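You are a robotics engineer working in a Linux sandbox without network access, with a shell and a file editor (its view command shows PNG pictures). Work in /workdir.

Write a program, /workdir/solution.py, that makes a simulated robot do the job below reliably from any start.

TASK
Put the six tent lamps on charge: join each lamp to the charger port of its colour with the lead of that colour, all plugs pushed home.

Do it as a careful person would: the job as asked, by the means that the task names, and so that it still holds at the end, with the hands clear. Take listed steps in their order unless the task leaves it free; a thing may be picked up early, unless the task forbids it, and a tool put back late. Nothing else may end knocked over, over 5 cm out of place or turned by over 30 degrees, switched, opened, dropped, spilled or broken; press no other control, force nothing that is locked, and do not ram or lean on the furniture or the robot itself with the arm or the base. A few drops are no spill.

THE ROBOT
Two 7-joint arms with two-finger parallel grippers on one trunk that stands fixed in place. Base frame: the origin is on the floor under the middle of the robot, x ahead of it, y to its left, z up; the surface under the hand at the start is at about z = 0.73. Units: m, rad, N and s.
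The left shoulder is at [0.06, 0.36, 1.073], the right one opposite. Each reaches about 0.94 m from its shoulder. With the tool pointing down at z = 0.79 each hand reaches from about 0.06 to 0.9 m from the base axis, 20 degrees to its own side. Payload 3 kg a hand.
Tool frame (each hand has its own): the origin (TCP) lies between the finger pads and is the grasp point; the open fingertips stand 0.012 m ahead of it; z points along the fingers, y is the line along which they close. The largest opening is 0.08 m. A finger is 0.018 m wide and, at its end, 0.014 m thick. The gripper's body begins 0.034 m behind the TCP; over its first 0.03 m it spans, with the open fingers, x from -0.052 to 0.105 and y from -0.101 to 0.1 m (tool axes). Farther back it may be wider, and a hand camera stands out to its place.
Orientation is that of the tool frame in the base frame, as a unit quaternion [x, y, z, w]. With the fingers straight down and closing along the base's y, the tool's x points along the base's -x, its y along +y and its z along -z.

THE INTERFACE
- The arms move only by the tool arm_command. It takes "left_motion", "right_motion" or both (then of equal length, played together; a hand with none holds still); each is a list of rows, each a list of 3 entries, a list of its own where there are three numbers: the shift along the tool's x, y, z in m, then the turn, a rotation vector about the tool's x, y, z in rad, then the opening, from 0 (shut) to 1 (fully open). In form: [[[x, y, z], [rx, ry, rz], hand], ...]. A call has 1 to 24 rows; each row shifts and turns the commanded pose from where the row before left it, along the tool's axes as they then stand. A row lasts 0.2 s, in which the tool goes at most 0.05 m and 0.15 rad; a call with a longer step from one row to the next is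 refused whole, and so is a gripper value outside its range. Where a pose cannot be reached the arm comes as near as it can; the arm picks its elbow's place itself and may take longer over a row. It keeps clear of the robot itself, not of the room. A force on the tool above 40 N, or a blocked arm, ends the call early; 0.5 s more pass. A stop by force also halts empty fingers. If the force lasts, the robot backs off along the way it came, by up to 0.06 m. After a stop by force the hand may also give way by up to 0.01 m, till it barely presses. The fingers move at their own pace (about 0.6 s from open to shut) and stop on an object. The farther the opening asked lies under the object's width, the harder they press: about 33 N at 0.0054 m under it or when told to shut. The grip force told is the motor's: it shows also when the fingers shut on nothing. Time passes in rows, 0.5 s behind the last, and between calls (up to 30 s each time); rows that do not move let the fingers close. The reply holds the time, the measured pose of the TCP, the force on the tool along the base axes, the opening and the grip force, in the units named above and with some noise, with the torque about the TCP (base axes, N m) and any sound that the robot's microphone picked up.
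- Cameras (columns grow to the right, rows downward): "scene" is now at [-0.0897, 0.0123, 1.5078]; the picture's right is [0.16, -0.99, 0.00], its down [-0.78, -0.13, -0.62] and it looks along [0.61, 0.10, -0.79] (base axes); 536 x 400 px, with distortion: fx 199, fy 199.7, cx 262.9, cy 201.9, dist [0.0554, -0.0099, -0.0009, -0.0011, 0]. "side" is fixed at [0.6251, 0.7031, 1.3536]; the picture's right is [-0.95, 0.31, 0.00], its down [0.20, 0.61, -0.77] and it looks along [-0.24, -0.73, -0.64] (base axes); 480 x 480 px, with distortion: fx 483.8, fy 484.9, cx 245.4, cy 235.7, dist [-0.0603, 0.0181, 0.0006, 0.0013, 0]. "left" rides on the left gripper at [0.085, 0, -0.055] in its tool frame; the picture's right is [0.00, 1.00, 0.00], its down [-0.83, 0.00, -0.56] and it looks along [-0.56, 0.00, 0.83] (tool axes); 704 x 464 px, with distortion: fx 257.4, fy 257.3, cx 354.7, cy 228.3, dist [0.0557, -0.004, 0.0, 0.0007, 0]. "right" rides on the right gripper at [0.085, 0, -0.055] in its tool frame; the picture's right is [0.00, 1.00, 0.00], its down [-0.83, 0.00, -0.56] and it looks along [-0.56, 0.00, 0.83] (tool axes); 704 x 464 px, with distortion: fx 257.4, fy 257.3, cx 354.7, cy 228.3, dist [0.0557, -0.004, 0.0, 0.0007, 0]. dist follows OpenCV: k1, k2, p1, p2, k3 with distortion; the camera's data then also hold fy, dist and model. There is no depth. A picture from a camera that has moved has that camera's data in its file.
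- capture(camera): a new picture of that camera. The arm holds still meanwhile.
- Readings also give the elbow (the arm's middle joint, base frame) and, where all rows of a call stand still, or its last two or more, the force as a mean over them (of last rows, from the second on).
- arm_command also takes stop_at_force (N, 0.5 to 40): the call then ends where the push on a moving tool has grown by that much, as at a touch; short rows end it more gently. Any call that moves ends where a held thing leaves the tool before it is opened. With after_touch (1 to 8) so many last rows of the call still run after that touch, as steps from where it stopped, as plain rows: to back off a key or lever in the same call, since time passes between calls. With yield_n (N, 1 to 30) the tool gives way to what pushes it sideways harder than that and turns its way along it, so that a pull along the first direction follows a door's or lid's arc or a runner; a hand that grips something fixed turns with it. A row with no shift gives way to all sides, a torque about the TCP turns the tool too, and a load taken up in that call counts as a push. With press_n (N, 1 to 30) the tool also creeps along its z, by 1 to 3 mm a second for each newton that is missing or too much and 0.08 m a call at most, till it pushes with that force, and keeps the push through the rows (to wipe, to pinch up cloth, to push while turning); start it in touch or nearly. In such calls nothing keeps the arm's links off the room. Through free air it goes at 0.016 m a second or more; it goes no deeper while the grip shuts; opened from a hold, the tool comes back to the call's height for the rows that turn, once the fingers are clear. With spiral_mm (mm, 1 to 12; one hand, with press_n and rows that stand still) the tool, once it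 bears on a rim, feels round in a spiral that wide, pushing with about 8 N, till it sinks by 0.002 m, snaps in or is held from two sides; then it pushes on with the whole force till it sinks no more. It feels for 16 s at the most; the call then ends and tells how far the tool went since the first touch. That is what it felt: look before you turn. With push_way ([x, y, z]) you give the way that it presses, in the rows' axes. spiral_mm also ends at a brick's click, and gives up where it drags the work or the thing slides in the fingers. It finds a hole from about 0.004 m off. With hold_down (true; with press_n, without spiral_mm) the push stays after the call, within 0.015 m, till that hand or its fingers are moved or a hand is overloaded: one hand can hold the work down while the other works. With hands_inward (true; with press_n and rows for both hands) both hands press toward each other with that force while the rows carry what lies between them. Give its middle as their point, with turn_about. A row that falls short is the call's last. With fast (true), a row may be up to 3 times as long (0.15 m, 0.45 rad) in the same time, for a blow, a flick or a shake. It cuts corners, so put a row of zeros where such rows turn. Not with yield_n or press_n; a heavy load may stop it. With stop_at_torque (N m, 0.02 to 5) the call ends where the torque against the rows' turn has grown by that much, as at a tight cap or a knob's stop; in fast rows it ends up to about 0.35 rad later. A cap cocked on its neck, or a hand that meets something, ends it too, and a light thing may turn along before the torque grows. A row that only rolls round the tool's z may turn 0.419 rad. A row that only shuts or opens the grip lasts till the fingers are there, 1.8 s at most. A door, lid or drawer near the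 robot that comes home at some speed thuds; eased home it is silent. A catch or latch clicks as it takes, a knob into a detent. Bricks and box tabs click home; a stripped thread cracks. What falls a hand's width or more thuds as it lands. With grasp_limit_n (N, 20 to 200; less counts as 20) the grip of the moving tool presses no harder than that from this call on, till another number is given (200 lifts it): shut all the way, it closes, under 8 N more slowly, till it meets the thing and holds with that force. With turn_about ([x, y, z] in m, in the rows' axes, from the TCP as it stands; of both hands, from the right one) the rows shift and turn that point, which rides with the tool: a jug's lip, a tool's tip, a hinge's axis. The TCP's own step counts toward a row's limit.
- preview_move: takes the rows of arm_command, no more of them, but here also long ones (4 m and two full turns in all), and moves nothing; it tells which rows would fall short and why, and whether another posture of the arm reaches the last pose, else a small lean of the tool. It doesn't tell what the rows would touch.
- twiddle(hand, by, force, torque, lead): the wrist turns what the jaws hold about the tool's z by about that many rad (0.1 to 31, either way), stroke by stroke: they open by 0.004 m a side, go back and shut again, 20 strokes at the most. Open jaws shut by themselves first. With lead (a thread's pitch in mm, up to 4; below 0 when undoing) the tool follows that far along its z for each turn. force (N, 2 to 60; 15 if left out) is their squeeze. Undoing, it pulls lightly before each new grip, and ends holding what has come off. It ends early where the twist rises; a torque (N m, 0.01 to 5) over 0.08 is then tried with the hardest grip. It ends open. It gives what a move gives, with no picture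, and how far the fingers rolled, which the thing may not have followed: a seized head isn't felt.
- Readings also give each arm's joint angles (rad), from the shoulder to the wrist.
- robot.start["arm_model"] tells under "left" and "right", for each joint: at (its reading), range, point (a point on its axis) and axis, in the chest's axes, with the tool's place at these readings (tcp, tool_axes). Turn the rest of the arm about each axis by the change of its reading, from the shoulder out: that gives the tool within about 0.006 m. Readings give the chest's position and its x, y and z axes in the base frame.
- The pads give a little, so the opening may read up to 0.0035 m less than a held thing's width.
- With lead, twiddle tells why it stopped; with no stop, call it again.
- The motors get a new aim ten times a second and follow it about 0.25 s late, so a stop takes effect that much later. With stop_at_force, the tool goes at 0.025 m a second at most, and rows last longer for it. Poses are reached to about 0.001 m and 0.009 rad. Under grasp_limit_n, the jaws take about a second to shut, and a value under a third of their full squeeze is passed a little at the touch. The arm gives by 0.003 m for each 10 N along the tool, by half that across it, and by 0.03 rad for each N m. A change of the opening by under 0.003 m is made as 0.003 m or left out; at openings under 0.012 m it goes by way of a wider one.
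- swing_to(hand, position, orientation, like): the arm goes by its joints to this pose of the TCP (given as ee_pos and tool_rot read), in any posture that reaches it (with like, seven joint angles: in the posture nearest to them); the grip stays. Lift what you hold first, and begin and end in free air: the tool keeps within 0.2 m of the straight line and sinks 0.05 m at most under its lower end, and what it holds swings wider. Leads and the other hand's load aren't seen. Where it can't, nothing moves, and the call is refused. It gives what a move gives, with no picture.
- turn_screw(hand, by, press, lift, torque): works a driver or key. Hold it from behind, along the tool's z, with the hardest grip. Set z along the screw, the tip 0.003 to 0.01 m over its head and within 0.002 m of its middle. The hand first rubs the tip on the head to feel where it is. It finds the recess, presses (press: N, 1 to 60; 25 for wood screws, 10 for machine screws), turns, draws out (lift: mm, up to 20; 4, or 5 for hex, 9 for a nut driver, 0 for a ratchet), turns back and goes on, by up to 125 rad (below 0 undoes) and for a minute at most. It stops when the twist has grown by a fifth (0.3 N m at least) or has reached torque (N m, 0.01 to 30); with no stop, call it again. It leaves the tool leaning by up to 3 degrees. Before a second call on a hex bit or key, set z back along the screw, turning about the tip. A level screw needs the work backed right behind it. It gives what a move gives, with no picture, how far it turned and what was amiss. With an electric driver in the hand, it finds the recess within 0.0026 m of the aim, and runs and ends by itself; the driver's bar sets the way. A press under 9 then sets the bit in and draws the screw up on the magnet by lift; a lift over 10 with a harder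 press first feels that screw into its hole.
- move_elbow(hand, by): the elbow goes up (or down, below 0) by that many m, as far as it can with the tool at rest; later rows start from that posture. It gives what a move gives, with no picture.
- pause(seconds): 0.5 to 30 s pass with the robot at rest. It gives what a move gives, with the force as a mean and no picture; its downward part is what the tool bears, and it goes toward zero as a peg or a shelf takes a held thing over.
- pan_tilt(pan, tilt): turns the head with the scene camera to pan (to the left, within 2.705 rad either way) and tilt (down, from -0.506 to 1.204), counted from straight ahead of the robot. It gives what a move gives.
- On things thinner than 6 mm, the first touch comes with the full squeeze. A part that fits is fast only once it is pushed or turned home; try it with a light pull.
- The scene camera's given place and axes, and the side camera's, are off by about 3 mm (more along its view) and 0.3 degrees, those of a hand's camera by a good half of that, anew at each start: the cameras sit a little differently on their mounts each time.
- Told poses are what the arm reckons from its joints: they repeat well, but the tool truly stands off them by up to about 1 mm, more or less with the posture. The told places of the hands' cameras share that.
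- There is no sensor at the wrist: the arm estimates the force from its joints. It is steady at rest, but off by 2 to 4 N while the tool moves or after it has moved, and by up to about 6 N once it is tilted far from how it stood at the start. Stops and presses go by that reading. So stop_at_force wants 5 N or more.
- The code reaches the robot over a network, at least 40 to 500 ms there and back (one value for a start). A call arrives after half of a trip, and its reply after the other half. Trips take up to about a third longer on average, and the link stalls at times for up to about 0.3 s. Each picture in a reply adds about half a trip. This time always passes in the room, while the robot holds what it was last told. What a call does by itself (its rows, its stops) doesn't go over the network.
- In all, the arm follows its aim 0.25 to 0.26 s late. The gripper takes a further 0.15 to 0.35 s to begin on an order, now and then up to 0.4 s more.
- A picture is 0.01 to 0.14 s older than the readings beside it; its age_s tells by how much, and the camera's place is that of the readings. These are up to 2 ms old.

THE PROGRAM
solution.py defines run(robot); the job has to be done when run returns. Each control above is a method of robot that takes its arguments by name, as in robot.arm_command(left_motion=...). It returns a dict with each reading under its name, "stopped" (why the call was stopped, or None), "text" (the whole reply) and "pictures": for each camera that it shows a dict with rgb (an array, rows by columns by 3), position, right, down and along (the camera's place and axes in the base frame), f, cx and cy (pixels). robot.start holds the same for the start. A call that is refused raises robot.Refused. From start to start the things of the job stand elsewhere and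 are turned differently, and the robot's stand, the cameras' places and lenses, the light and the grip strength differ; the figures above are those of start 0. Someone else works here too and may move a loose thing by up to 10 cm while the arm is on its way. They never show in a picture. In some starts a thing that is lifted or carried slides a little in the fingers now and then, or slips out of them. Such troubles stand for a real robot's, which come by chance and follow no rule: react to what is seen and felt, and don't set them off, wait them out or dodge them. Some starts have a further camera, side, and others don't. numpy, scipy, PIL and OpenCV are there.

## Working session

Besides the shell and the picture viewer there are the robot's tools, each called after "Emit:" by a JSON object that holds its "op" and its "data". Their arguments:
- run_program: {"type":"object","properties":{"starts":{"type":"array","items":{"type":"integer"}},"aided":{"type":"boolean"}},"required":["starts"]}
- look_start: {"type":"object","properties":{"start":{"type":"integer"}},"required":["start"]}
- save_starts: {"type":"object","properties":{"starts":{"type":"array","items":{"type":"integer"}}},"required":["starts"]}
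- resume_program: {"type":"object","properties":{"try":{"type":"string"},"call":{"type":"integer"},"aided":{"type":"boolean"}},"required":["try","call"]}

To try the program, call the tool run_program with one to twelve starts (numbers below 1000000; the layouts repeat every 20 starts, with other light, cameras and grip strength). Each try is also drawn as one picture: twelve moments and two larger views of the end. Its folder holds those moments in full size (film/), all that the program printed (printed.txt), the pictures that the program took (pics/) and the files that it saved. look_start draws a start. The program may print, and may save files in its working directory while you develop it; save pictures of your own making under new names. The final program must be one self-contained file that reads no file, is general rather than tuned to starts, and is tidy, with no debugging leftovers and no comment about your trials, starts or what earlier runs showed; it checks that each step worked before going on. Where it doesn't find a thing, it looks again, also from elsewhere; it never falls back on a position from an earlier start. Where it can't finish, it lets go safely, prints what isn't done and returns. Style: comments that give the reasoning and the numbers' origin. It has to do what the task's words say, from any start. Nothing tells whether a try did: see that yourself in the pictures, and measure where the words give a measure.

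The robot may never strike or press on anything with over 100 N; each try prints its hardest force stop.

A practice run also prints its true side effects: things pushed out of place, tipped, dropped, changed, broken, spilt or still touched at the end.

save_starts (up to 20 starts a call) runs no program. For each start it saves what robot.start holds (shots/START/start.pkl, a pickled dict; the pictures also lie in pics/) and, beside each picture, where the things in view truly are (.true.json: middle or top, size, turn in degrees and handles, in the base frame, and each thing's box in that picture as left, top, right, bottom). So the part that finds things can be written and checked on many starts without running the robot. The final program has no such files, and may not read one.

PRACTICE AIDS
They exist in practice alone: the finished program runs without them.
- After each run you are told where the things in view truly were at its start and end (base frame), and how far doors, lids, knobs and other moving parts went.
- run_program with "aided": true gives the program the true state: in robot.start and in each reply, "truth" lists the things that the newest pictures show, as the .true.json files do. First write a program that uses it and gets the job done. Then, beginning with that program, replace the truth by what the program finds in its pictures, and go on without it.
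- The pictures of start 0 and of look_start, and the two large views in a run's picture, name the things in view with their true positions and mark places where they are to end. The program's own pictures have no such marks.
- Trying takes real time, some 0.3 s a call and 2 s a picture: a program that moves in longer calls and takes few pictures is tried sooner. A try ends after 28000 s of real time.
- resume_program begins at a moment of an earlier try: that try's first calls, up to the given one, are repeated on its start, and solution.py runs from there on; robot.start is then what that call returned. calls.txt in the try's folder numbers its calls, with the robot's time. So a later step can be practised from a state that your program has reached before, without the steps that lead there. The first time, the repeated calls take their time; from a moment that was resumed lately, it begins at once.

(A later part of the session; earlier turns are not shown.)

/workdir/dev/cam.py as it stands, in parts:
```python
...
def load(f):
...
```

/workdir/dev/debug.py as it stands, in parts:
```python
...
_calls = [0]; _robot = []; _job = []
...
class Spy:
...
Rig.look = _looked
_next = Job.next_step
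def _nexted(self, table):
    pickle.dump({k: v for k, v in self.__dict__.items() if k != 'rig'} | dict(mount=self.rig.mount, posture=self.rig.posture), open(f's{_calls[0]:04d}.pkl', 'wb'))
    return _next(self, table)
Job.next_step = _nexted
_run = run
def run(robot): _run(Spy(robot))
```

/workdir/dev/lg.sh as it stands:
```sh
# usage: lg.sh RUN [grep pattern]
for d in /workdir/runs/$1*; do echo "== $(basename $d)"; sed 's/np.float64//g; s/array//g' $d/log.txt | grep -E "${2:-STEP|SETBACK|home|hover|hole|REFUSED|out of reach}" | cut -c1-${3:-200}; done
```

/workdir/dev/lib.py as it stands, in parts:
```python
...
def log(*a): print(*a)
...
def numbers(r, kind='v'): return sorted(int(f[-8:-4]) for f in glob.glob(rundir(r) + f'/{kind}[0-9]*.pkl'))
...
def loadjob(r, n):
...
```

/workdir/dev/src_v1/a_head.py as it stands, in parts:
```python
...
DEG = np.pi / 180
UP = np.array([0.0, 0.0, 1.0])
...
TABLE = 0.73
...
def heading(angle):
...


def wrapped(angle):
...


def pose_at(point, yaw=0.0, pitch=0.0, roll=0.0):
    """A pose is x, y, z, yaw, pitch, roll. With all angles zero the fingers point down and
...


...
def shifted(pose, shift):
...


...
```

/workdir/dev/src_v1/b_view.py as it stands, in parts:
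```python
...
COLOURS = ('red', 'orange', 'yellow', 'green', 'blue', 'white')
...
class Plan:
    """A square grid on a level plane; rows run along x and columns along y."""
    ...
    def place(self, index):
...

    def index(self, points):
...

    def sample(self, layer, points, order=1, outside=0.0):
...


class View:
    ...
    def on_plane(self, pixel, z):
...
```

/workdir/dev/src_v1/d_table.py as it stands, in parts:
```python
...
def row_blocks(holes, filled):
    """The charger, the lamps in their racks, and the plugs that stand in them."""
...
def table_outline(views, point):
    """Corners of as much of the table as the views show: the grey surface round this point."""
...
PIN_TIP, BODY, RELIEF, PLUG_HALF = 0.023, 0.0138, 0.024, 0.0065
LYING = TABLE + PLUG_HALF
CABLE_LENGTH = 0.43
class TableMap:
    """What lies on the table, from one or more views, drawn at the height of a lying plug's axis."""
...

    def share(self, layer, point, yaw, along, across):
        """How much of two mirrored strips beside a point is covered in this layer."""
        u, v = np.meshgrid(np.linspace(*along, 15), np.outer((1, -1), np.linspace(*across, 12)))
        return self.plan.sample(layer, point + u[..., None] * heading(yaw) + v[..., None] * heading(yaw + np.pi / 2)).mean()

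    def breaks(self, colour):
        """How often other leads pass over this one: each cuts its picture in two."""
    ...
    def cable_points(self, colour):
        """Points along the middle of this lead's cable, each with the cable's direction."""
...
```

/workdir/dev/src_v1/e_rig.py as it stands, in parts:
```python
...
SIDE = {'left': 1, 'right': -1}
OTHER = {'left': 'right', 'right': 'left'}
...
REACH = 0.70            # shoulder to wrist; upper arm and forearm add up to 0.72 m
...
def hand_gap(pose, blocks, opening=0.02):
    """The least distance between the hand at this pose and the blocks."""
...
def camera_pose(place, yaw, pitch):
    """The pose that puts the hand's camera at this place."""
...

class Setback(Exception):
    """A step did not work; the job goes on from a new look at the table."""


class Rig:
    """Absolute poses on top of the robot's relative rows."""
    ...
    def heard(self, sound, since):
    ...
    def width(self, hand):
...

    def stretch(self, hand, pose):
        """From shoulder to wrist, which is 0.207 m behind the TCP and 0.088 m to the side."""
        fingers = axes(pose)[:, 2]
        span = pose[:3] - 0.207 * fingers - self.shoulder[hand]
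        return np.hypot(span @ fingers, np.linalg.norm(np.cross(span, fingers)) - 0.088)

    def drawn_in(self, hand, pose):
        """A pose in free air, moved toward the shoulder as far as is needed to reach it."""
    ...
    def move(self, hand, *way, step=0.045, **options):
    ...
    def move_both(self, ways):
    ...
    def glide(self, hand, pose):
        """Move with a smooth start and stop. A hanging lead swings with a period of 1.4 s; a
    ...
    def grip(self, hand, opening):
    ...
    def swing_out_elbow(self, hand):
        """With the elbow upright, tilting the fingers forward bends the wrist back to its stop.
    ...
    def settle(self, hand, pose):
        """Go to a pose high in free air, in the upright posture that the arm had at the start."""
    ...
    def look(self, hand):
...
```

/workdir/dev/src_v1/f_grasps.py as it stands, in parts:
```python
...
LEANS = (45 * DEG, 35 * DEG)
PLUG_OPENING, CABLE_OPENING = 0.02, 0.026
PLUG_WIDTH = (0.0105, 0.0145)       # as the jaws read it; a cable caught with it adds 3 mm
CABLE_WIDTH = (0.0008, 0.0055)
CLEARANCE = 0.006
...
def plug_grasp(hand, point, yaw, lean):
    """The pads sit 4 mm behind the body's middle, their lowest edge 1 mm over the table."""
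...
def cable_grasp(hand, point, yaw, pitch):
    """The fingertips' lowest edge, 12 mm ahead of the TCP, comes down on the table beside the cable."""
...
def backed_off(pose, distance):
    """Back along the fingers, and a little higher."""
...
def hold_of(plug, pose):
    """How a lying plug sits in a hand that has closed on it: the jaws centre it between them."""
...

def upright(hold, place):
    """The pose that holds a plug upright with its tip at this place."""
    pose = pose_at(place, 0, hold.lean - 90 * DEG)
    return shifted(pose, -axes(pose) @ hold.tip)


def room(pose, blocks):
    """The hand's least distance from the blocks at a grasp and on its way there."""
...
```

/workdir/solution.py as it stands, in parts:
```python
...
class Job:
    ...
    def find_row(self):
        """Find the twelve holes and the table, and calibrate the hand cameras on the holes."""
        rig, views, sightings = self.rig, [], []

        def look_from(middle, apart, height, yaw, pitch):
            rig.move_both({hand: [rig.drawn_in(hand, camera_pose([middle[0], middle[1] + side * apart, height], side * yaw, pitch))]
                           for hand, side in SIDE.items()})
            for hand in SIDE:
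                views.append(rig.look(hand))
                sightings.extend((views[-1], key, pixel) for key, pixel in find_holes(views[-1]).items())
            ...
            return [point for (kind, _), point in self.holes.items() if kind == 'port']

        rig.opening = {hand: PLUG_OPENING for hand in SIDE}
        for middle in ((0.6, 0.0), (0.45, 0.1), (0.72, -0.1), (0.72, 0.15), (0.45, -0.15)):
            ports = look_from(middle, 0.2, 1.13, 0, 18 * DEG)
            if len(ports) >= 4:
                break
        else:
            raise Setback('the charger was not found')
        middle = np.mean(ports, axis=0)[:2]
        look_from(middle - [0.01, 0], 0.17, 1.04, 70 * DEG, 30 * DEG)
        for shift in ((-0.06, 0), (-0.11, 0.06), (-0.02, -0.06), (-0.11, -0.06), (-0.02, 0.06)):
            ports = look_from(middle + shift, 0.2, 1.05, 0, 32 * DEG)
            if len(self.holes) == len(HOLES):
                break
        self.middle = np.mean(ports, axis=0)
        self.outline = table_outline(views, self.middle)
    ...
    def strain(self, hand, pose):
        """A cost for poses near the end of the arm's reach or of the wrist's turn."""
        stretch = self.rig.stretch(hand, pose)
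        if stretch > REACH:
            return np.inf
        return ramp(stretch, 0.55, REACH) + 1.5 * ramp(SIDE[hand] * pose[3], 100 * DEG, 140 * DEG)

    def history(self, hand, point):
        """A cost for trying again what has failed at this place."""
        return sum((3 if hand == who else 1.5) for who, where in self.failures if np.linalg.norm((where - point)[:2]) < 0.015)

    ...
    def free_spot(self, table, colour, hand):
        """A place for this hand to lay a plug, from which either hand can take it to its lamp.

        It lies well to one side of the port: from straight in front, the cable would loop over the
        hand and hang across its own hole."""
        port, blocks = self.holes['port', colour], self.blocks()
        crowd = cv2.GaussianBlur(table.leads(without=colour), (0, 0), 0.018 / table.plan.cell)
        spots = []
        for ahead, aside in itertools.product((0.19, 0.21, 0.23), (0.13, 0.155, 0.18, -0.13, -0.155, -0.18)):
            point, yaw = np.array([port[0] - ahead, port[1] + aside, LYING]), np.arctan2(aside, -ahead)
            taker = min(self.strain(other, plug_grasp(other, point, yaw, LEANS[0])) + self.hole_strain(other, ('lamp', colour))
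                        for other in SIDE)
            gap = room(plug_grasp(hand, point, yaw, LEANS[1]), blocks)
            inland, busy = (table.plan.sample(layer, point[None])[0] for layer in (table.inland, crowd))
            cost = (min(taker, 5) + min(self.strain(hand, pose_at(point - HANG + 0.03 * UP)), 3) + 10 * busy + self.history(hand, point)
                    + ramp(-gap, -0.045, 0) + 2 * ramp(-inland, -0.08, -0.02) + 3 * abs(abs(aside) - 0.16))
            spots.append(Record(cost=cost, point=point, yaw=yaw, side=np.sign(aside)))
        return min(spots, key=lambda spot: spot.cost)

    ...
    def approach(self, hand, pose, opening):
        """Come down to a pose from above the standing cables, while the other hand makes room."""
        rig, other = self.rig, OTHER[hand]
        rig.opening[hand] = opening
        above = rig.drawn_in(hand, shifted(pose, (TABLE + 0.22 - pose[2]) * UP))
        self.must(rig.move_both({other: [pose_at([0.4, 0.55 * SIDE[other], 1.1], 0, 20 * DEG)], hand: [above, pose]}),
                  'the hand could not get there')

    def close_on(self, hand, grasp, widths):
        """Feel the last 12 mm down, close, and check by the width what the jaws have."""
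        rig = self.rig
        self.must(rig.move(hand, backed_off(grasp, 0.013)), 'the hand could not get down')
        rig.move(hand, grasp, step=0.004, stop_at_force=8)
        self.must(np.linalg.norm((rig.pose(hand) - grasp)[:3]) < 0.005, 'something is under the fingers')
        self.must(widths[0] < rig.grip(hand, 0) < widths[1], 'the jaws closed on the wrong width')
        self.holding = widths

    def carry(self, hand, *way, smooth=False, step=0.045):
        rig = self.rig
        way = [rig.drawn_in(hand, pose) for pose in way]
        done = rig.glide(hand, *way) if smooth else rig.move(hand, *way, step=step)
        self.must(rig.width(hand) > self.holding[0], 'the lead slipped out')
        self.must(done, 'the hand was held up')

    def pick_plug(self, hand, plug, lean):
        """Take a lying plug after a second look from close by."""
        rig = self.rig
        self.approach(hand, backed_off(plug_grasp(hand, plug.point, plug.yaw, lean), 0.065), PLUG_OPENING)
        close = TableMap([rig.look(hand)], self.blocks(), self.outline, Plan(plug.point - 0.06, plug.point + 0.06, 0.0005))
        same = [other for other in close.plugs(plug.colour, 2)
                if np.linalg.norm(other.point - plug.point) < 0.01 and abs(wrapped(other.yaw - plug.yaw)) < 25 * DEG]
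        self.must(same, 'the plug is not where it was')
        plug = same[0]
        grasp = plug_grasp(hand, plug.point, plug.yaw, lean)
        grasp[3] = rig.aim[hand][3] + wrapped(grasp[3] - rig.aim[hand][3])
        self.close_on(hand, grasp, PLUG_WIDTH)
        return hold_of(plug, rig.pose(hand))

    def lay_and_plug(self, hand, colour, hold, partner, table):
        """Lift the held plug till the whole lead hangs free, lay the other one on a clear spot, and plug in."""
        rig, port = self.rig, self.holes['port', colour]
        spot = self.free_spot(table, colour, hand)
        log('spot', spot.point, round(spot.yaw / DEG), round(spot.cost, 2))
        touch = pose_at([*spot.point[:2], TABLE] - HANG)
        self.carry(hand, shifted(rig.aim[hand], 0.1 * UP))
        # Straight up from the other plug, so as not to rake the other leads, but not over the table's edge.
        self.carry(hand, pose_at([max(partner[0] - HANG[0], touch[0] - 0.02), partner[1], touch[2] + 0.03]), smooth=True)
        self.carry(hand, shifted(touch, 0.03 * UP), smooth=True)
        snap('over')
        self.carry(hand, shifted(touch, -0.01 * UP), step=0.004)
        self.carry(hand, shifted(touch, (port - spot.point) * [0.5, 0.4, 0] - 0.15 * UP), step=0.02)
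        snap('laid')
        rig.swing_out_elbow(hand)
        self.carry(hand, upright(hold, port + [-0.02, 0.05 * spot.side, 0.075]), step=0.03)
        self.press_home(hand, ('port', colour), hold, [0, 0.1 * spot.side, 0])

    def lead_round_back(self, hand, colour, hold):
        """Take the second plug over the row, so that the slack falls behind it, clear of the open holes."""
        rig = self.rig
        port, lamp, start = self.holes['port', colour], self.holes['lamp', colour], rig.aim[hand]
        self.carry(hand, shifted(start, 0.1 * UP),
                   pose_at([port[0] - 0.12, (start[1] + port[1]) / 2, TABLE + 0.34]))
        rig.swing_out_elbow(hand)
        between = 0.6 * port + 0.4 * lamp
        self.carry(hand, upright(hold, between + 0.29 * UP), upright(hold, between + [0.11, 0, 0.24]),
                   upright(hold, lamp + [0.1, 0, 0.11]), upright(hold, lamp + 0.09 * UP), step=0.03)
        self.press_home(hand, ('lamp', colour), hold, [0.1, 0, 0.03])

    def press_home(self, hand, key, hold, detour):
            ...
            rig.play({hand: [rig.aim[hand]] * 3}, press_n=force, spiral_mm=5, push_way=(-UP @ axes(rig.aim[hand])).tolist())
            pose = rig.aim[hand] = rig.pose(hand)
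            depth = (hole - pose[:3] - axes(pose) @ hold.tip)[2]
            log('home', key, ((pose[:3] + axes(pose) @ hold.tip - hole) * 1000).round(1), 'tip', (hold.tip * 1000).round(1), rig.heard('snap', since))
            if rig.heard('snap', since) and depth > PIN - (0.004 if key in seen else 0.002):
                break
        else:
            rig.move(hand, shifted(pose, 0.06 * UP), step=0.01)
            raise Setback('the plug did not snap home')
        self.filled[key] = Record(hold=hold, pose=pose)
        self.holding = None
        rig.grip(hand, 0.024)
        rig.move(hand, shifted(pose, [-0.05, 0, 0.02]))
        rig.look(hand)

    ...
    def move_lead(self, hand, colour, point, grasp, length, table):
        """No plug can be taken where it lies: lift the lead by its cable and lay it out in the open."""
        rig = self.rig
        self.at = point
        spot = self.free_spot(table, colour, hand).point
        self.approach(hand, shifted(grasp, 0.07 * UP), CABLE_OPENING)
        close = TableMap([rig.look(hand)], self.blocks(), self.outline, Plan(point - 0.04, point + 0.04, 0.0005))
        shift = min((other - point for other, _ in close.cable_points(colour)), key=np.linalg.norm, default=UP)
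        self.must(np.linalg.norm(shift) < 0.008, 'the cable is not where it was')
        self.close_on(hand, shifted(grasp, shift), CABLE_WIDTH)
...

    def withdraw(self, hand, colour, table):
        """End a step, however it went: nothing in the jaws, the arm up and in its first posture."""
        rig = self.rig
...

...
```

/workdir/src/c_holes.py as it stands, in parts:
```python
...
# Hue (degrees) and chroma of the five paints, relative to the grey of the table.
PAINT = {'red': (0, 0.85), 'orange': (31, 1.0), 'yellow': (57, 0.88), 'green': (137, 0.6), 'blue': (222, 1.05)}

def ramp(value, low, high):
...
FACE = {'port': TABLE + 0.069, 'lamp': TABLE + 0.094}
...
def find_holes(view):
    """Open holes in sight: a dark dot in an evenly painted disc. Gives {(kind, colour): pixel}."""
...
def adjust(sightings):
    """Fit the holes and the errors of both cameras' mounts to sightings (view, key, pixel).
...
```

```bash
cd /workdir; sed -i "s/'yellow': (57, 0.88)/'yellow': (55, 0.88)/" src/c_holes.py; python3 - <<'E'
p='src/d_table.py'; s=open(p).read()
s=s.replace('''    def share(self, layer''','''    def lumps(self):
        """The plugs without their cables: what a 9 mm disc fits into."""
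        size = round(0.009 / self.plan.cell) | 1
        return cv2.morphologyEx(self.leads(), cv2.MORPH_OPEN, cv2.getStructuringElement(cv2.MORPH_ELLIPSE, (size, size)))

    def share(self, layer''')
open(p,'w').write(s)
p='src/e_rig.py'; s=open(p).read()
s=s.replace('''    def stretch(self''','''    def load(self, hand):
        """The upward force on the tool."""
        return self.reading[hand + '_ft_force'][2]

    def stretch(self''')
open(p,'w').write(s)
p='src/f_grasps.py'; s=open(p).read()
s=s.replace('''def upright(hold, place):''','''USUAL_HOLD = hold_of(Record(point=LYING * UP, yaw=0.0), plug_grasp('left', LYING * UP, 0.0, LEANS[0]))


def upright(hold, place):''')
open(p,'w').write(s)
E
cat > src/g_job.py <<'E'


# ------------------------------------------------------------------------------------ the job

HOLES = [(kind, colour) for colour in COLOURS for kind in FACE]
PIN = PIN_TIP - BODY
AT_LATCH = 0.005                           # how far a pin goes in before the latch resists
HANG = np.array([0.05, 0.0, -0.455])       # the lower plug's tip, from a level hand that holds the upper one
# Where the pin tries for its hole. The hole catches it from 2 mm off. The jaws centre the plug
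# along y, so the doubt is mostly along x.
PECKS = 0.003 * np.array([(0, 0, 0), (1, 0, 0), (-1, 0, 0), (2, 0, 0), (-2, 0, 0), (0, 1, 0), (0, -1, 0),
                          (1, 1, 0), (1, -1, 0), (-1, -1, 0), (-1, 1, 0), (3, 0, 0)])
ROUNDS = 36                                # three for each plug


def mate(key):
    """The hole for the other end of the same lead."""
    return 'lamp' if key[0] == 'port' else 'port', key[1]


class Job:
    def __init__(self, robot):
        self.rig = Rig(robot)
        self.holes, self.filled, self.doubtful = {}, set(), set()
        self.failures, self.spots = [], {colour: [] for colour in COLOURS}
        self.holding = None

    # ---- looking

    def look_from(self, middle, apart, height, yaw, pitch):
        """A picture from each hand, the cameras so far to either side of a point."""
        rig = self.rig
        rig.move_both({hand: [rig.drawn_in(hand, camera_pose([middle[0], middle[1] + side * apart, height], side * yaw, pitch))]
                       for hand, side in SIDE.items()})
        return [rig.look(hand) for hand in SIDE]

    def look_down(self, shift=(-0.06, 0.0), apart=0.2):
        """Both hands look straight down from 0.34 m, one on each half of the table."""
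        return self.look_from(self.middle[:2] + shift, apart, TABLE + 0.34, 0, 32 * DEG)

    def find_row(self):
        """Find the twelve holes and the table, and calibrate the hand cameras on the holes."""
        rig, views, sightings = self.rig, [], []

        def survey(*where):
            for view in self.look_from(*where):
                views.append(view)
                sightings.extend((view, key, pixel) for key, pixel in find_holes(view).items())
            if sightings:
                self.holes, rig.mount = adjust(sightings)
            return [point for (kind, _), point in self.holes.items() if kind == 'port']

        rig.opening = {hand: PLUG_OPENING for hand in SIDE}
        for middle in ((0.6, 0.0), (0.45, 0.1), (0.72, -0.1), (0.72, 0.15), (0.45, -0.15)):
            ports = survey(middle, 0.2, TABLE + 0.4, 0, 12 * DEG)
            if len(ports) >= 4:
                break
        else:
            raise Setback('the charger was not found')
        middle = np.mean(ports, axis=0)[:2]
        survey(middle - [0.01, 0], 0.2, TABLE + 0.32, 70 * DEG, 20 * DEG)
        for shift in ((-0.04, 0), (-0.08, 0.06), (-0.01, -0.06), (-0.08, -0.06), (-0.01, 0.06)):
            ports = survey(middle + shift, 0.18, TABLE + 0.31, 0, 14 * DEG)
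            if all(sum(seen == key for _, seen, _ in sightings) >= 2 for key in HOLES):
                break
        self.middle = np.mean(ports, axis=0)
        views += self.look_down()
        self.outline = table_outline(views, self.middle)
        return views[-2:]

    def blocks(self):
        return row_blocks(self.holes, self.filled)

    def table_map(self, views):
        """From beyond the table's edge to the row, and a lead's length past the outer lamps."""
        return TableMap(views, self.blocks(), self.outline, Plan(self.middle - [0.34, 0.62, 0], self.middle + [0.04, 0.62, 0]))

    def review_holes(self, views):
        """A hole that shows open has no plug in it, and one that shows elsewhere has been moved."""
        for view in views:
            for key, pixel in find_holes(view).items():
                point = view.on_plane(pixel, FACE[key[0]])
                off = np.linalg.norm(point - self.holes.get(key, point + UP))
                if key in self.filled and off < 0.003:
                    self.filled.remove(key)
                elif key not in self.filled and 0.006 < off < 0.12:
                    self.holes[key] = point

    # ---- choosing

    def strain(self, hand, pose):
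        """A cost for poses near the end of the arm's reach or of the wrist's turn."""
        stretch = self.rig.stretch(hand, pose)
        if stretch > REACH:
            return np.inf
        return ramp(stretch, 0.55, REACH) + 1.5 * ramp(SIDE[hand] * pose[3], 100 * DEG, 140 * DEG)

    def history(self, hand, point):
        """A cost for trying again what has failed at this place."""
        return sum((3 if hand == who else 1.5) for who, where in self.failures if np.linalg.norm((where - point)[:2]) < 0.015)

    def hole_strain(self, hand, key):
        return self.strain(hand, upright(USUAL_HOLD, self.holes[key] - PIN * UP))

    def plug_options(self, table, plugs, key):
        leads, lumps, blocks = table.leads(), table.lumps(), self.blocks()
        for plug in plugs:
            # A cable is in the way only under the fingertips, a plug under their slanting sides too.
            clutter = (5 * table.share(leads, plug.point, plug.yaw, (-0.01, 0.006), (0.0115, 0.025))
                       + 8 * table.share(lumps, plug.point, plug.yaw, (-0.02, 0.013), (0.0115, 0.026))
                       + 10 * table.share(table.leads(without=plug.colour), plug.point, plug.yaw, (-RELIEF, BODY - 0.002), (0, 0.006)))
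            partner = next((other.point for other in plugs if other is not plug), plug.point)
            for hand, lean in itertools.product(SIDE, LEANS):
                grasp = plug_grasp(hand, plug.point, plug.yaw, lean)
                gap = room(grasp, blocks)
                if gap > CLEARANCE:
                    cost = (self.strain(hand, grasp) + self.hole_strain(hand, key) + self.history(hand, plug.point)
                            + clutter + 2 * (1 - plug.quality) + LEANS[0] - lean + 0.5 * ramp(-gap, -0.025, 0))
                    yield Record(cost=cost, step=self.connect, hand=hand, key=key, at=plug.point, plug=plug, lean=lean, partner=partner)

    def cable_options(self, table, plugs, key):
        leads, blocks, rated = table.leads(), self.blocks(), []
        for point, yaw in table.cable_points(key[1]):
            # The shorter end is at least as long as the way to the nearest plug.
            shorter = min((np.linalg.norm(point - plug.point) - RELIEF for plug in plugs), default=0.02)
            for askew in (0, 25 * DEG, -25 * DEG) if shorter > 0.01 else ():
                beside = table.share(leads, point, yaw + askew, (-0.007, 0.007), (0.008, 0.028))
                for hand, turn, pitch in itertools.product(SIDE, (0, np.pi), (-12 * DEG, -21 * DEG)):
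                    grasp = cable_grasp(hand, point, yaw + askew + turn, pitch)
                    cost = (1.5 + self.strain(hand, grasp) + self.history(hand, point) + 8 * beside + 0.5 * abs(askew)
                            + 0.2 * abs(grasp[3]) + 0.5 * abs(pitch) + 0.5 * ramp(-shorter, -0.2, 0))
                    rated.append(Record(cost=cost, step=self.move_lead, hand=hand, key=key, at=point, grasp=grasp,
                                        length=CABLE_LENGTH - shorter))
        rated = sorted((option for option in rated if np.isfinite(option.cost)), key=lambda option: option.cost)
        gaps = ((hand_gap(option.grasp, blocks, CABLE_OPENING), option) for option in rated)
        for gap, option in itertools.islice((pair for pair in gaps if pair[0] > CLEARANCE), 30):
            option.cost += ramp(-gap, -0.02, 0)
            yield option

    def first_end_options(self, table, colour):
        """Ways to begin a lead. One that lies under others would drag them along, so it waits."""
        key, plugs, buried = ('port', colour), table.plugs(colour, 2), min(table.breaks(colour), 3)
        options = list(self.plug_options(table, plugs, key))
        if min((option.cost for option in options), default=np.inf) > 2.5:
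            options += self.cable_options(table, plugs, key)
        laying = {hand: self.free_spot(table, colour, hand).cost for hand in {option.hand for option in options}}
        for option in options:
            option.cost += 2 * buried + laying[option.hand]
            option.buried = buried
        return options

    def second_end_options(self, table, key):
        """Ways to finish a lead. Another one that lies across it would be carried onto the lamps."""
        plugs, buried = table.plugs(key[1], 1), min(table.breaks(key[1]), 1)
        options = list(self.plug_options(table, plugs, key))
        for option in options:
            option.cost += 6 * buried
        if key[0] == 'lamp':
            port = self.holes[mate(key)]
            options += [Record(cost=3 + 1.5 * len(self.spots[key[1]]) + self.hole_strain(hand, mate(key)) + self.history(hand, port),
                               step=self.lay_again, hand=hand, key=mate(key), at=port, buried=buried,
                               partner=plugs[0].point if plugs else port) for hand in SIDE]
        return options

    def next_step(self, table):
        """The cheapest step. A lead with one end plugged in is finished first, as it lies on top."""
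        wanted = [key for key in HOLES if key not in self.filled and key in self.holes and mate(key) in self.holes]
        options = [option for key in wanted if mate(key) in self.filled for option in self.second_end_options(table, key)]
        if min((option.cost for option in options), default=np.inf) > 11:
            options = [option for key in wanted if key[0] == 'port' and mate(key) not in self.filled
                       for option in self.first_end_options(table, key[1])]
        return min((option for option in options if option.cost < 16), key=lambda option: option.cost, default=None)

    def free_spot(self, table, colour, hand):
        """A place for this hand to lay a plug, from which either hand can take it to its lamp.

        It lies well to one side of the port: from straight in front, the cable would loop over the
        hand and hang across its own hole. The cable draws the plug about 25 mm toward the port."""
        port, blocks = self.holes['port', colour], self.blocks()
        crowd = cv2.GaussianBlur(table.leads(without=colour), (0, 0), 0.018 / table.plan.cell)
        spots = []
        for ahead, aside, side in itertools.product((0.19, 0.21, 0.23), (0.13, 0.155, 0.18), (1, -1)):
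            point, yaw = np.array([port[0] - ahead, port[1] + side * aside, LYING]), np.arctan2(side * aside, -ahead)
            taker = min(self.strain(other, plug_grasp(other, point, yaw, LEANS[0])) + self.hole_strain(other, ('lamp', colour))
                        for other in SIDE)
            gap = room(plug_grasp(hand, point, yaw, LEANS[1]), blocks)
            inland = table.plan.sample(table.inland, point[None])[0]
            busy = table.plan.sample(crowd, point[None] - 0.025 * heading(yaw))[0]
            used = sum(np.linalg.norm(point - earlier) < 0.04 for earlier in self.spots[colour])
            cost = (min(taker, 5) + min(self.strain(hand, pose_at(point - HANG + 0.03 * UP)), 3) + 10 * busy + 0.7 * used
                    + ramp(-gap, -0.045, 0) + 2 * ramp(-inland, -0.08, -0.02) + 3 * abs(aside - 0.16))
            spots.append(Record(cost=cost, point=point, yaw=yaw, side=side))
        return min(spots, key=lambda spot: spot.cost)

    # ---- taking hold and carrying

    def must(self, done, what):
        if not done:
            raise Setback(what)

    def approach(self, hand, pose, opening):
        """Come down to a pose from above the standing cables, while the other hand makes room."""
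        rig, other = self.rig, OTHER[hand]
        rig.opening[hand] = opening
        above = rig.drawn_in(hand, shifted(pose, (TABLE + 0.24 - pose[2]) * UP))
        self.must(rig.move_both({other: [parked(other)], hand: [above, pose]}), 'the hand could not get there')

    def feel_down(self, hand, grasp, distance=0.013):
        """Go the last of the way to a grasp slowly, and stop at a touch."""
        rig = self.rig
        self.must(rig.move(hand, backed_off(grasp, distance)), 'the hand could not get down')
        rig.move(hand, grasp, step=0.004, stop_at_force=8)
        self.must(np.linalg.norm((rig.pose(hand) - grasp)[:3]) < 0.005, 'something is under the fingers')

    def close(self, hand, widths):
        """Close, and check by the width what the jaws have."""
        self.must(widths[0] < self.rig.grip(hand, 0) < widths[1], 'the jaws closed on the wrong width')
        self.holding = widths

    def carry(self, hand, *way, smooth=False, step=0.045):
        rig = self.rig
        way = [rig.drawn_in(hand, pose) for pose in way]
        done = rig.glide(hand, *way) if smooth else rig.move(hand, *way, step=step)
        self.must(rig.width(hand) > self.holding[0], 'the lead slipped out')
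        self.must(done, 'the hand was held up')

    def close_up(self, hand, point):
        return TableMap([self.rig.look(hand)], self.blocks(), self.outline, Plan(point - 0.06, point + 0.06, 0.0005))

    def same_plug(self, hand, plug):
        """The plug as the hand sees it now, or None if it is not about where it was."""
        return next((other for other in self.close_up(hand, plug.point).plugs(plug.colour, 2)
                     if np.linalg.norm(other.point - plug.point) < 0.012 and abs(wrapped(other.yaw - plug.yaw)) < 25 * DEG), None)

    def pick_plug(self, hand, plug, lean):
        """Take a lying plug. It is looked at from close by, and once more between the fingers,
        because the hand can shift it by its cable on the way down."""
        rig = self.rig

        def grasp():
            pose = plug_grasp(hand, plug.point, plug.yaw, lean)
            pose[3] = rig.aim[hand][3] + wrapped(pose[3] - rig.aim[hand][3])
            return pose

        self.approach(hand, backed_off(plug_grasp(hand, plug.point, plug.yaw, lean), 0.065), PLUG_OPENING)
        plug = self.same_plug(hand, plug)
        self.must(plug, 'the plug is not where it was')
        self.feel_down(hand, grasp())
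        before, plug = plug, self.same_plug(hand, plug) or plug
        if np.linalg.norm(plug.point - before.point) > 0.0025:
            rig.move(hand, shifted(rig.aim[hand], 0.004 * UP))
            self.feel_down(hand, grasp(), 0.005)
        self.close(hand, PLUG_WIDTH)
        self.hold = hold_of(plug, rig.pose(hand))

    def lay_and_plug(self, option, table):
        """Lift the held plug till the whole lead hangs free, lay the other one on a clear spot, and plug in."""
        rig, hand, port = self.rig, option.hand, self.holes[option.key]
        spot = self.free_spot(table, option.key[1], hand)
        self.spots[option.key[1]].append(spot.point)
        touch = pose_at([*spot.point[:2], TABLE] - HANG)
        self.carry(hand, shifted(rig.aim[hand], 0.1 * UP))
        # Straight up from the other plug, so as not to rake the other leads, but not over the table's
        # edge. A lead that lay across this one slides off once it has been lifted by a third of its length.
        self.carry(hand, pose_at([max(option.partner[0] - HANG[0], touch[0] - 0.02), option.partner[1],
                                  touch[2] + (0.15 if option.buried else 0.03)]), smooth=True)
        self.carry(hand, shifted(touch, 0.03 * UP), smooth=True)
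        self.carry(hand, shifted(touch, -0.01 * UP), step=0.004)
        self.carry(hand, shifted(touch, (port - spot.point) * [0.5, 0.4, 0] - 0.15 * UP), step=0.02)
        rig.swing_out_elbow(hand)
        self.carry(hand, upright(self.hold, port + [-0.02, 0.05 * spot.side, 0.075]), step=0.03)
        self.plug_in(hand, option.key, [0, 0.1 * spot.side, 0])

    def lead_round_back(self, hand, key):
        """Take the second plug over the row, so that the slack falls behind it, clear of the open holes."""
        rig, hold = self.rig, self.hold
        anchor, hole, start = self.holes[mate(key)], self.holes[key], rig.aim[hand]
        self.carry(hand, shifted(start, 0.1 * UP), pose_at([anchor[0] - 0.12, (start[1] + anchor[1]) / 2, TABLE + 0.34]))
        rig.swing_out_elbow(hand)
        between = 0.6 * anchor + 0.4 * hole
        self.carry(hand, upright(hold, between + 0.29 * UP), upright(hold, between + [0.11, 0, 0.24]),
                   upright(hold, hole + [0.1, 0, 0.11]), upright(hold, hole + 0.09 * UP), step=0.03)
        self.plug_in(hand, key, [0.1, 0, 0.03])

    def put_down(self, hand, colour, table):
        rig = self.rig
        spot = self.free_spot(table, colour, hand)
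        pose = shifted(plug_grasp(hand, spot.point, spot.yaw, self.hold.lean), 0.003 * UP)
        rig.move(hand, shifted(rig.aim[hand], max(0, TABLE + 0.23 - rig.aim[hand][2]) * UP),
                 shifted(pose, 0.2 * UP), shifted(pose, 0.015 * UP))
        rig.move(hand, pose, step=0.004, stop_at_force=8)

    # ---- plugging in

    def sight_hole(self, hand, key, detour):
        """Hover over the hole and see that it is there and bare. A cable across it would be
        caught under the plug; the detour drags it away."""
        for again in range(3):
            hover = upright(self.hold, self.holes[key] + 0.055 * UP)
            self.carry(hand, *([shifted(hover, 0.03 * UP), shifted(hover, detour)] if again else []), hover, step=0.03)
            view = self.rig.look(hand)
            pixel = find_holes(view).get(key)
            if pixel is not None:
                # From this low the view fixes y to 1 mm, but x only to 10 mm.
                off = view.on_plane(pixel, FACE[key[0]]) - self.holes[key]
                if abs(off[0]) < 0.014 and abs(off[1]) < 0.004:
                    self.holes[key] = self.holes[key] + off * [0, 0.5, 0]
                    return
                self.holes[key] = self.holes[key] + off

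    def feel_for_hole(self, hand, key):
        """Get the pin into the hole; gives the height of the hand with the tip level with the face.

        A lamp stands loose in its rack and would rock along with a pin that rubs over it, so the
        pin only dabs. A touch 10 mm beside the hole tells where the face is, however the plug sits."""
        rig, level = self.rig, upright(self.hold, self.holes[key])
        beside = shifted(level, [-0.01, 0, 0])
        self.carry(hand, shifted(beside, 0.01 * UP), step=0.02)
        rig.move(hand, shifted(beside, -0.012 * UP), step=0.002, stop_at_force=8)
        self.must(rig.reading['stopped'], f'the {key[0]} was not felt')
        level[2] = rig.pose(hand)[2]
        for offset in PECKS:
            # Asked 5 mm down, the pin goes 3 mm into the hole, or stays on the face with 12 N.
            lifted, above = rig.aim[hand].copy(), shifted(level, offset + 0.003 * UP)
            lifted[2] = above[2]
            self.must(rig.move(hand, lifted, lifted, above, above, shifted(above, -0.008 * UP), step=0.004), 'the hand was held up')
            if rig.pose(hand)[2] < level[2] - 0.0017:
                return level[2]
        raise Setback('the pin did not find the hole')

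    def push(self, hand, rest):
        """Push down till the latch snaps, with about 30 N at the most; the arm gives 3 mm for 7 N."""
        rig, since = self.rig, len(self.rig.sounds)
        for _ in range(7):
            snapped = rig.heard('snap', since)
            if rig.load(hand) - rest > (12 if snapped else 24) or not rig.move(hand, shifted(rig.aim[hand], -0.003 * UP), step=0.003):
                break
        rig.move(hand, rig.pose(hand))
        return rig.heard('snap', since)

    def grip_standing(self, hand, key, depth):
        """Close on a plug that stands so deep in its hole; gives the force reading before that."""
        rig = self.rig
        self.hold = USUAL_HOLD
        self.must(rig.move(hand, upright(self.hold, self.holes[key] - depth * UP), step=0.01), 'the hand was held up')
        rest = rig.load(hand)
        self.close(hand, PLUG_WIDTH)
        return rest

    def let_go(self, hand):
        self.holding = None
        self.rig.grip(hand, 0.022)

    def plug_in(self, hand, key, detour):
        """Stand the held plug in its hole and push it home: it has to snap and to sink by its pin's length."""
        rig = self.rig
        self.sight_hole(hand, key, detour)
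        rest = rig.load(hand)
        face = self.feel_for_hole(hand, key)
        home = self.push(hand, rest) and rig.pose(hand)[2] < face - PIN + 0.0025
        for _ in range(2):
            if not home:
                # The plug is askew, or the fingertips have met the face. Let go, it stands straight
                # in the hole and can be taken anew; lifted, it would take a lamp along.
                self.let_go(hand)
                home = self.push(hand, self.grip_standing(hand, key, AT_LATCH))
        if not home and key[0] == 'port':
            self.carry(hand, shifted(rig.aim[hand], 0.03 * UP), step=0.005)
            raise Setback('the plug did not snap home')
        self.filled.add(key)
        if not home:
            self.doubtful.add(key)
        self.let_go(hand)
        rig.move(hand, shifted(rig.aim[hand], [-0.05, 0, 0.02]))

    def reach_standing(self, hand, key):
        """Bring the open hand in front of a plug that stands in its hole."""
        rig, grasp = self.rig, upright(USUAL_HOLD, self.holes[key] - PIN * UP)
        self.approach(hand, pose_at(grasp[:3] + [-0.12, 0, 0.2]), 0.022)
        rig.swing_out_elbow(hand)
        self.must(rig.move(hand, shifted(grasp, [-0.05, 0, 0.03]), shifted(grasp, [-0.02, 0, 0.008])), 'the hand could not get there')

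    # ---- steps

    def connect(self, option, table):
        self.pick_plug(option.hand, option.plug, option.lean)
        if mate(option.key) in self.filled:
            self.lead_round_back(option.hand, option.key)
        else:
            self.lay_and_plug(option, table)

    def lay_again(self, option, table):
        """The free plug can't be taken: pull the other one out of its port and lay the lead anew."""
        rig, hand = self.rig, option.hand
        self.reach_standing(hand, option.key)
        self.grip_standing(hand, option.key, PIN)
        self.filled.remove(option.key)
        since = len(rig.sounds)
        self.carry(hand, shifted(rig.aim[hand], 0.02 * UP), step=0.005)
        del rig.sounds[since:]
        self.lay_and_plug(option, table)

    def move_lead(self, option, table):
        """No plug can be taken where it lies: lift the lead by its cable and lay it out in the open."""
        rig, hand, colour, length = self.rig, option.hand, option.key[1], option.length
        spot = self.free_spot(table, colour, hand).point
        self.approach(hand, shifted(option.grasp, 0.07 * UP), CABLE_OPENING)
        shift = min((point - option.at for point, _ in self.close_up(hand, option.at).cable_points(colour)),
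                    key=np.linalg.norm, default=UP)
        self.must(np.linalg.norm(shift) < 0.008, 'the cable is not where it was')
        self.feel_down(hand, shifted(option.grasp, shift))
        self.close(hand, CABLE_WIDTH)
        touch = pose_at([*spot[:2], TABLE + length + 0.05], option.grasp[3])
        self.carry(hand, shifted(rig.aim[hand], 0.12 * UP))
        self.carry(hand, shifted(touch, 0.04 * UP), smooth=True)
        self.carry(hand, shifted(touch, -0.02 * UP), step=0.006)
        self.carry(hand, shifted(touch, [0, 0.7 * length * SIDE[hand], -length - 0.02]), step=0.025)

    def press_again(self, option, table):
        """Push on a plug that may have come loose."""
        rig, hand = self.rig, option.hand
        self.doubtful.remove(option.key)
        self.reach_standing(hand, option.key)
        self.filled.remove(option.key)
        self.push(hand, self.grip_standing(hand, option.key, PIN - 0.002))
        self.filled.add(option.key)
        self.let_go(hand)
        rig.move(hand, shifted(rig.aim[hand], [-0.05, 0, 0.02]))

    def withdraw(self, hand, colour, table):
        """End a step, however it went: nothing in the jaws, the arm up and in its first posture."""
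        rig = self.rig
        if self.holding == PLUG_WIDTH and rig.width(hand) > PLUG_WIDTH[0]:
            self.put_down(hand, colour, table)
        self.holding = None
        if rig.opening[hand] == 0:
            rig.grip(hand, CABLE_OPENING)
        rig.move(hand, rig.drawn_in(hand, shifted(rig.aim[hand], max(0.0, TABLE + 0.28 - rig.aim[hand][2]) * UP)))
        rig.opening[hand] = PLUG_OPENING
        rig.settle(hand, pose_at([self.middle[0] - 0.12, self.middle[1] + 0.22 * SIDE[hand], TABLE + 0.3], 0, 15 * DEG))

    def choose(self, views):
        """The next step and the map it was chosen on. If none is good, look from elsewhere too."""
        for shift, apart in (((-0.15, 0), 0.1), ((-0.1, 0), 0.36), (None, None)):
            self.review_holes(views[-2:])
            table = self.table_map(views)
            option = self.next_step(table)
            if shift is None or len(self.filled) == len(HOLES) or option and option.cost < 9:
                break
            views = views + self.look_down(shift, apart)
        if option is None and self.doubtful & self.filled:
            key = min(self.doubtful & self.filled)
            option = Record(step=self.press_again, key=key, at=self.holes[key], hand=min(SIDE, key=lambda hand: self.hole_strain(hand, key)))
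        return option, table

    def work(self):
        views = self.find_row()
        for _ in range(ROUNDS):
            option, table = self.choose(views)
            if option is None:
                return
            since = len(self.rig.sounds)
            try:
                option.step(option, table)
            except Setback as setback:
                print(f'{option.key[1]} lead: {setback}')
                self.failures.append((option.hand, option.at))
            self.withdraw(option.hand, option.key[1], table)
            if self.rig.heard('pop', since):      # the sound of a plug that leaves its latch
                self.doubtful |= self.filled
            views = self.look_down()


def run(robot):
    job = Job(robot)
    try:
        job.work()
    except Setback as setback:
        print(setback)
    job.rig.move_both({hand: [parked(hand)] for hand in SIDE})
    for kind, colour in HOLES:
        if (kind, colour) not in job.filled:
            print(f'Not done: no plug in the {colour} {kind}.')
    if len(job.filled) == len(HOLES):
        print('All six lamps are on charge.')
E
python3 - <<'E'
p='/workdir/src/e_rig.py'; s=open(p).read()
s=s.replace('''class Setback(''','''def parked(hand):
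    """High and to the side, out of the other hand's way."""
    return pose_at([0.4, 0.55 * SIDE[hand], 1.1], 0, 20 * DEG)


class Setback(''')
open(p,'w').write(s)
p='/workdir/dev/debug.py'; s=open(p).read()
a=s.index('_next = Job.next_step')
s=s[:a]+'''_next = Job.next_step
def _nexted(self, table):
    pickle.dump({k: v for k, v in self.__dict__.items() if k != 'rig'} | dict(mount=self.rig.mount, posture=self.rig.posture), open(f's{_calls[0]:04d}.pkl', 'wb'))
    o = _next(self, table)
    if o: log('STEP', o.step.__name__, o.hand, o.key, 'cost', round(float(o.cost), 2), 'at', o.at[:2].round(3), 'buried', getattr(o, 'buried', '-'), 'lean', round(getattr(o, 'lean', 0) / DEG), 'call', _calls[0])
    else: log('STEP none', len(self.filled))
    return o
Job.next_step = _nexted
def _wrap(name, show):
    f = getattr(Job, name)
    def g(self, *a, **k):
        r = f(self, *a, **k); t = show(self, r, *a, **k)
        if t: log(name, t)
        return r
    setattr(Job, name, g)
_wrap('same_plug', lambda j, r, h, p: f'{((r.point - p.point)[:2] * 1000).round(1)} {wrapped(r.yaw - p.yaw) / DEG:.0f} q{r.quality:.2f}' if r else 'NONE')
_wrap('feel_for_hole', lambda j, r, h, k: f'{k} face {(r - upright(j.hold, j.holes[k])[2]) * 1000:.1f} peck {((j.rig.aim[h] - upright(j.hold, j.holes[k]))[:2] * 1000).round()} sank {(r - j.rig.pose(h)[2]) * 1000:.1f}' + (j.__dict__.update(_face=r) or ''))
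_wrap('push', lambda j, r, h, rest: f'{r} depth {(getattr(j, "_face", 0) - j.rig.pose(h)[2]) * 1000:.1f}')
_wrap('grip_standing', lambda j, r, h, k, d: f'{k}')
_wrap('press_again', lambda j, r, o, t: f'{o.key}')
_wrap('find_row', lambda j, r: f'{j.middle} {len(j.holes)} mounts {[(m * 1000).round(1) for m in j.rig.mount.values()]}')
_sight = Job.sight_hole
def _sighted(self, hand, key, detour):
    before, n = self.holes[key].copy(), _calls[0]; _sight(self, hand, key, detour)
    log('sight_hole', key, ((self.holes[key] - before) * 1000).round(1), 'calls', _calls[0] - n)
Job.sight_hole = _sighted
_review = Job.review_holes
def _reviewed(self, views):
    h, f = dict(self.holes), set(self.filled); _review(self, views)
    for k in h:
        if np.any(h[k] != self.holes[k]): log('REVIEW moved', k, ((self.holes[k] - h[k]) * 1000).round(1))
    if f != self.filled: log('REVIEW open', f - self.filled)
Job.review_holes = _reviewed
MAX_SETBACKS = 99
class _Abort(Exception): pass
_withdraw = Job.withdraw
def _withdrawn(self, *a):
    _withdraw(self, *a)
    if len(self.failures) >= MAX_SETBACKS or any('thud' in s for s in self.rig.sounds) and MAX_SETBACKS < 99:
        self.look_down(); raise _Abort
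Job.withdraw = _withdrawn
def print(*a): builtins.print(*a); log('PRINT', *a)
_run = run
def run(robot):
    try: _run(Spy(robot))
    except _Abort: print('aborted')
'''
open(p,'w').write(s)
E
sed -i 's/STEP|SETBACK|home|hover|hole|REFUSED|out of reach/STEP|PRINT|REVIEW|^push|^feel|^same|^sight|^grip|^press|^find|REFUSED|thud|pop/' dev/lg.sh
bash dev/build.sh "MAX_SETBACKS = 6"; cd dev; python3 - <<'E'
from lib import *
import time
print(USUAL_HOLD)
for r in ['014_start5','014_start0','014_start1']:
    for n in numbers(r,'s')[:13 if r[-1]=='5' else 4]:
        j,vs=loadjob(r,n); j.filled=set(j.filled); t0=time.time(); t=j.table_map(vs); o=j.next_step(t)
        print(r,n,o and (o.step.__name__,o.hand,o.key,round(float(o.cost),2),getattr(o,'buried','-')),round(time.time()-t0,1))
E
```

```text
namespace(tip=array([ 0.0124, -0.    ,  0.0258]), lean=np.float64(0.7853981633974483))
014_start5 9 ('connect', 'right', ('port', 'orange'), 0.69, 0) 3.3
014_start5 34 ('connect', 'right', ('lamp', 'orange'), 0.44, '-') 0.4
014_start5 55 ('connect', 'right', ('port', 'green'), 1.04, 0) 3.2
014_start5 81 ('connect', 'left', ('lamp', 'green'), 0.51, '-') 0.5
014_start5 102 ('move_lead', 'right', ('port', 'red'), 2.32, 0) 3.2
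014_start5 128 ('lay_again', 'left', ('port', 'yellow'), 3.0, 1) 0.5
014_start5 149 ('move_lead', 'left', ('port', 'blue'), 2.17, 0) 2.8
014_start5 164 ('connect', 'left', ('port', 'blue'), 0.65, 0) 2.2
014_start5 190 ('connect', 'right', ('lamp', 'blue'), 0.8, '-') 0.5
014_start5 211 ('move_lead', 'right', ('port', 'red'), 2.31, 0) 1.9
014_start5 226 ('connect', 'right', ('port', 'red'), 0.75, 0) 0.8
014_start5 252 ('connect', 'left', ('lamp', 'red'), 0.86, '-') 0.5
014_start5 273 None 0.6
014_start0 9 ('connect', 'left', ('port', 'green'), 0.9, 0) 3.7
014_start0 35 ('connect', 'left', ('lamp', 'green'), 0.28, '-') 0.5
014_start0 56 ('connect', 'left', ('port', 'yellow'), 1.81, 0) 3.6
014_start0 82 ('connect', 'left', ('lamp', 'yellow'), 0.73, '-') 0.5
014_start1 9 ('connect', 'left', ('port', 'white'), 0.46, 0) 2.9
014_start1 35 ('connect', 'right', ('lamp', 'white'), 0.57, '-') 0.5
014_start1 58 ('lay_again', 'left', ('port', 'white'), 3.0, 1) 0.6
014_start1 84 ('lay_again', 'left', ('port', 'white'), 3.0, 1) 0.6
```

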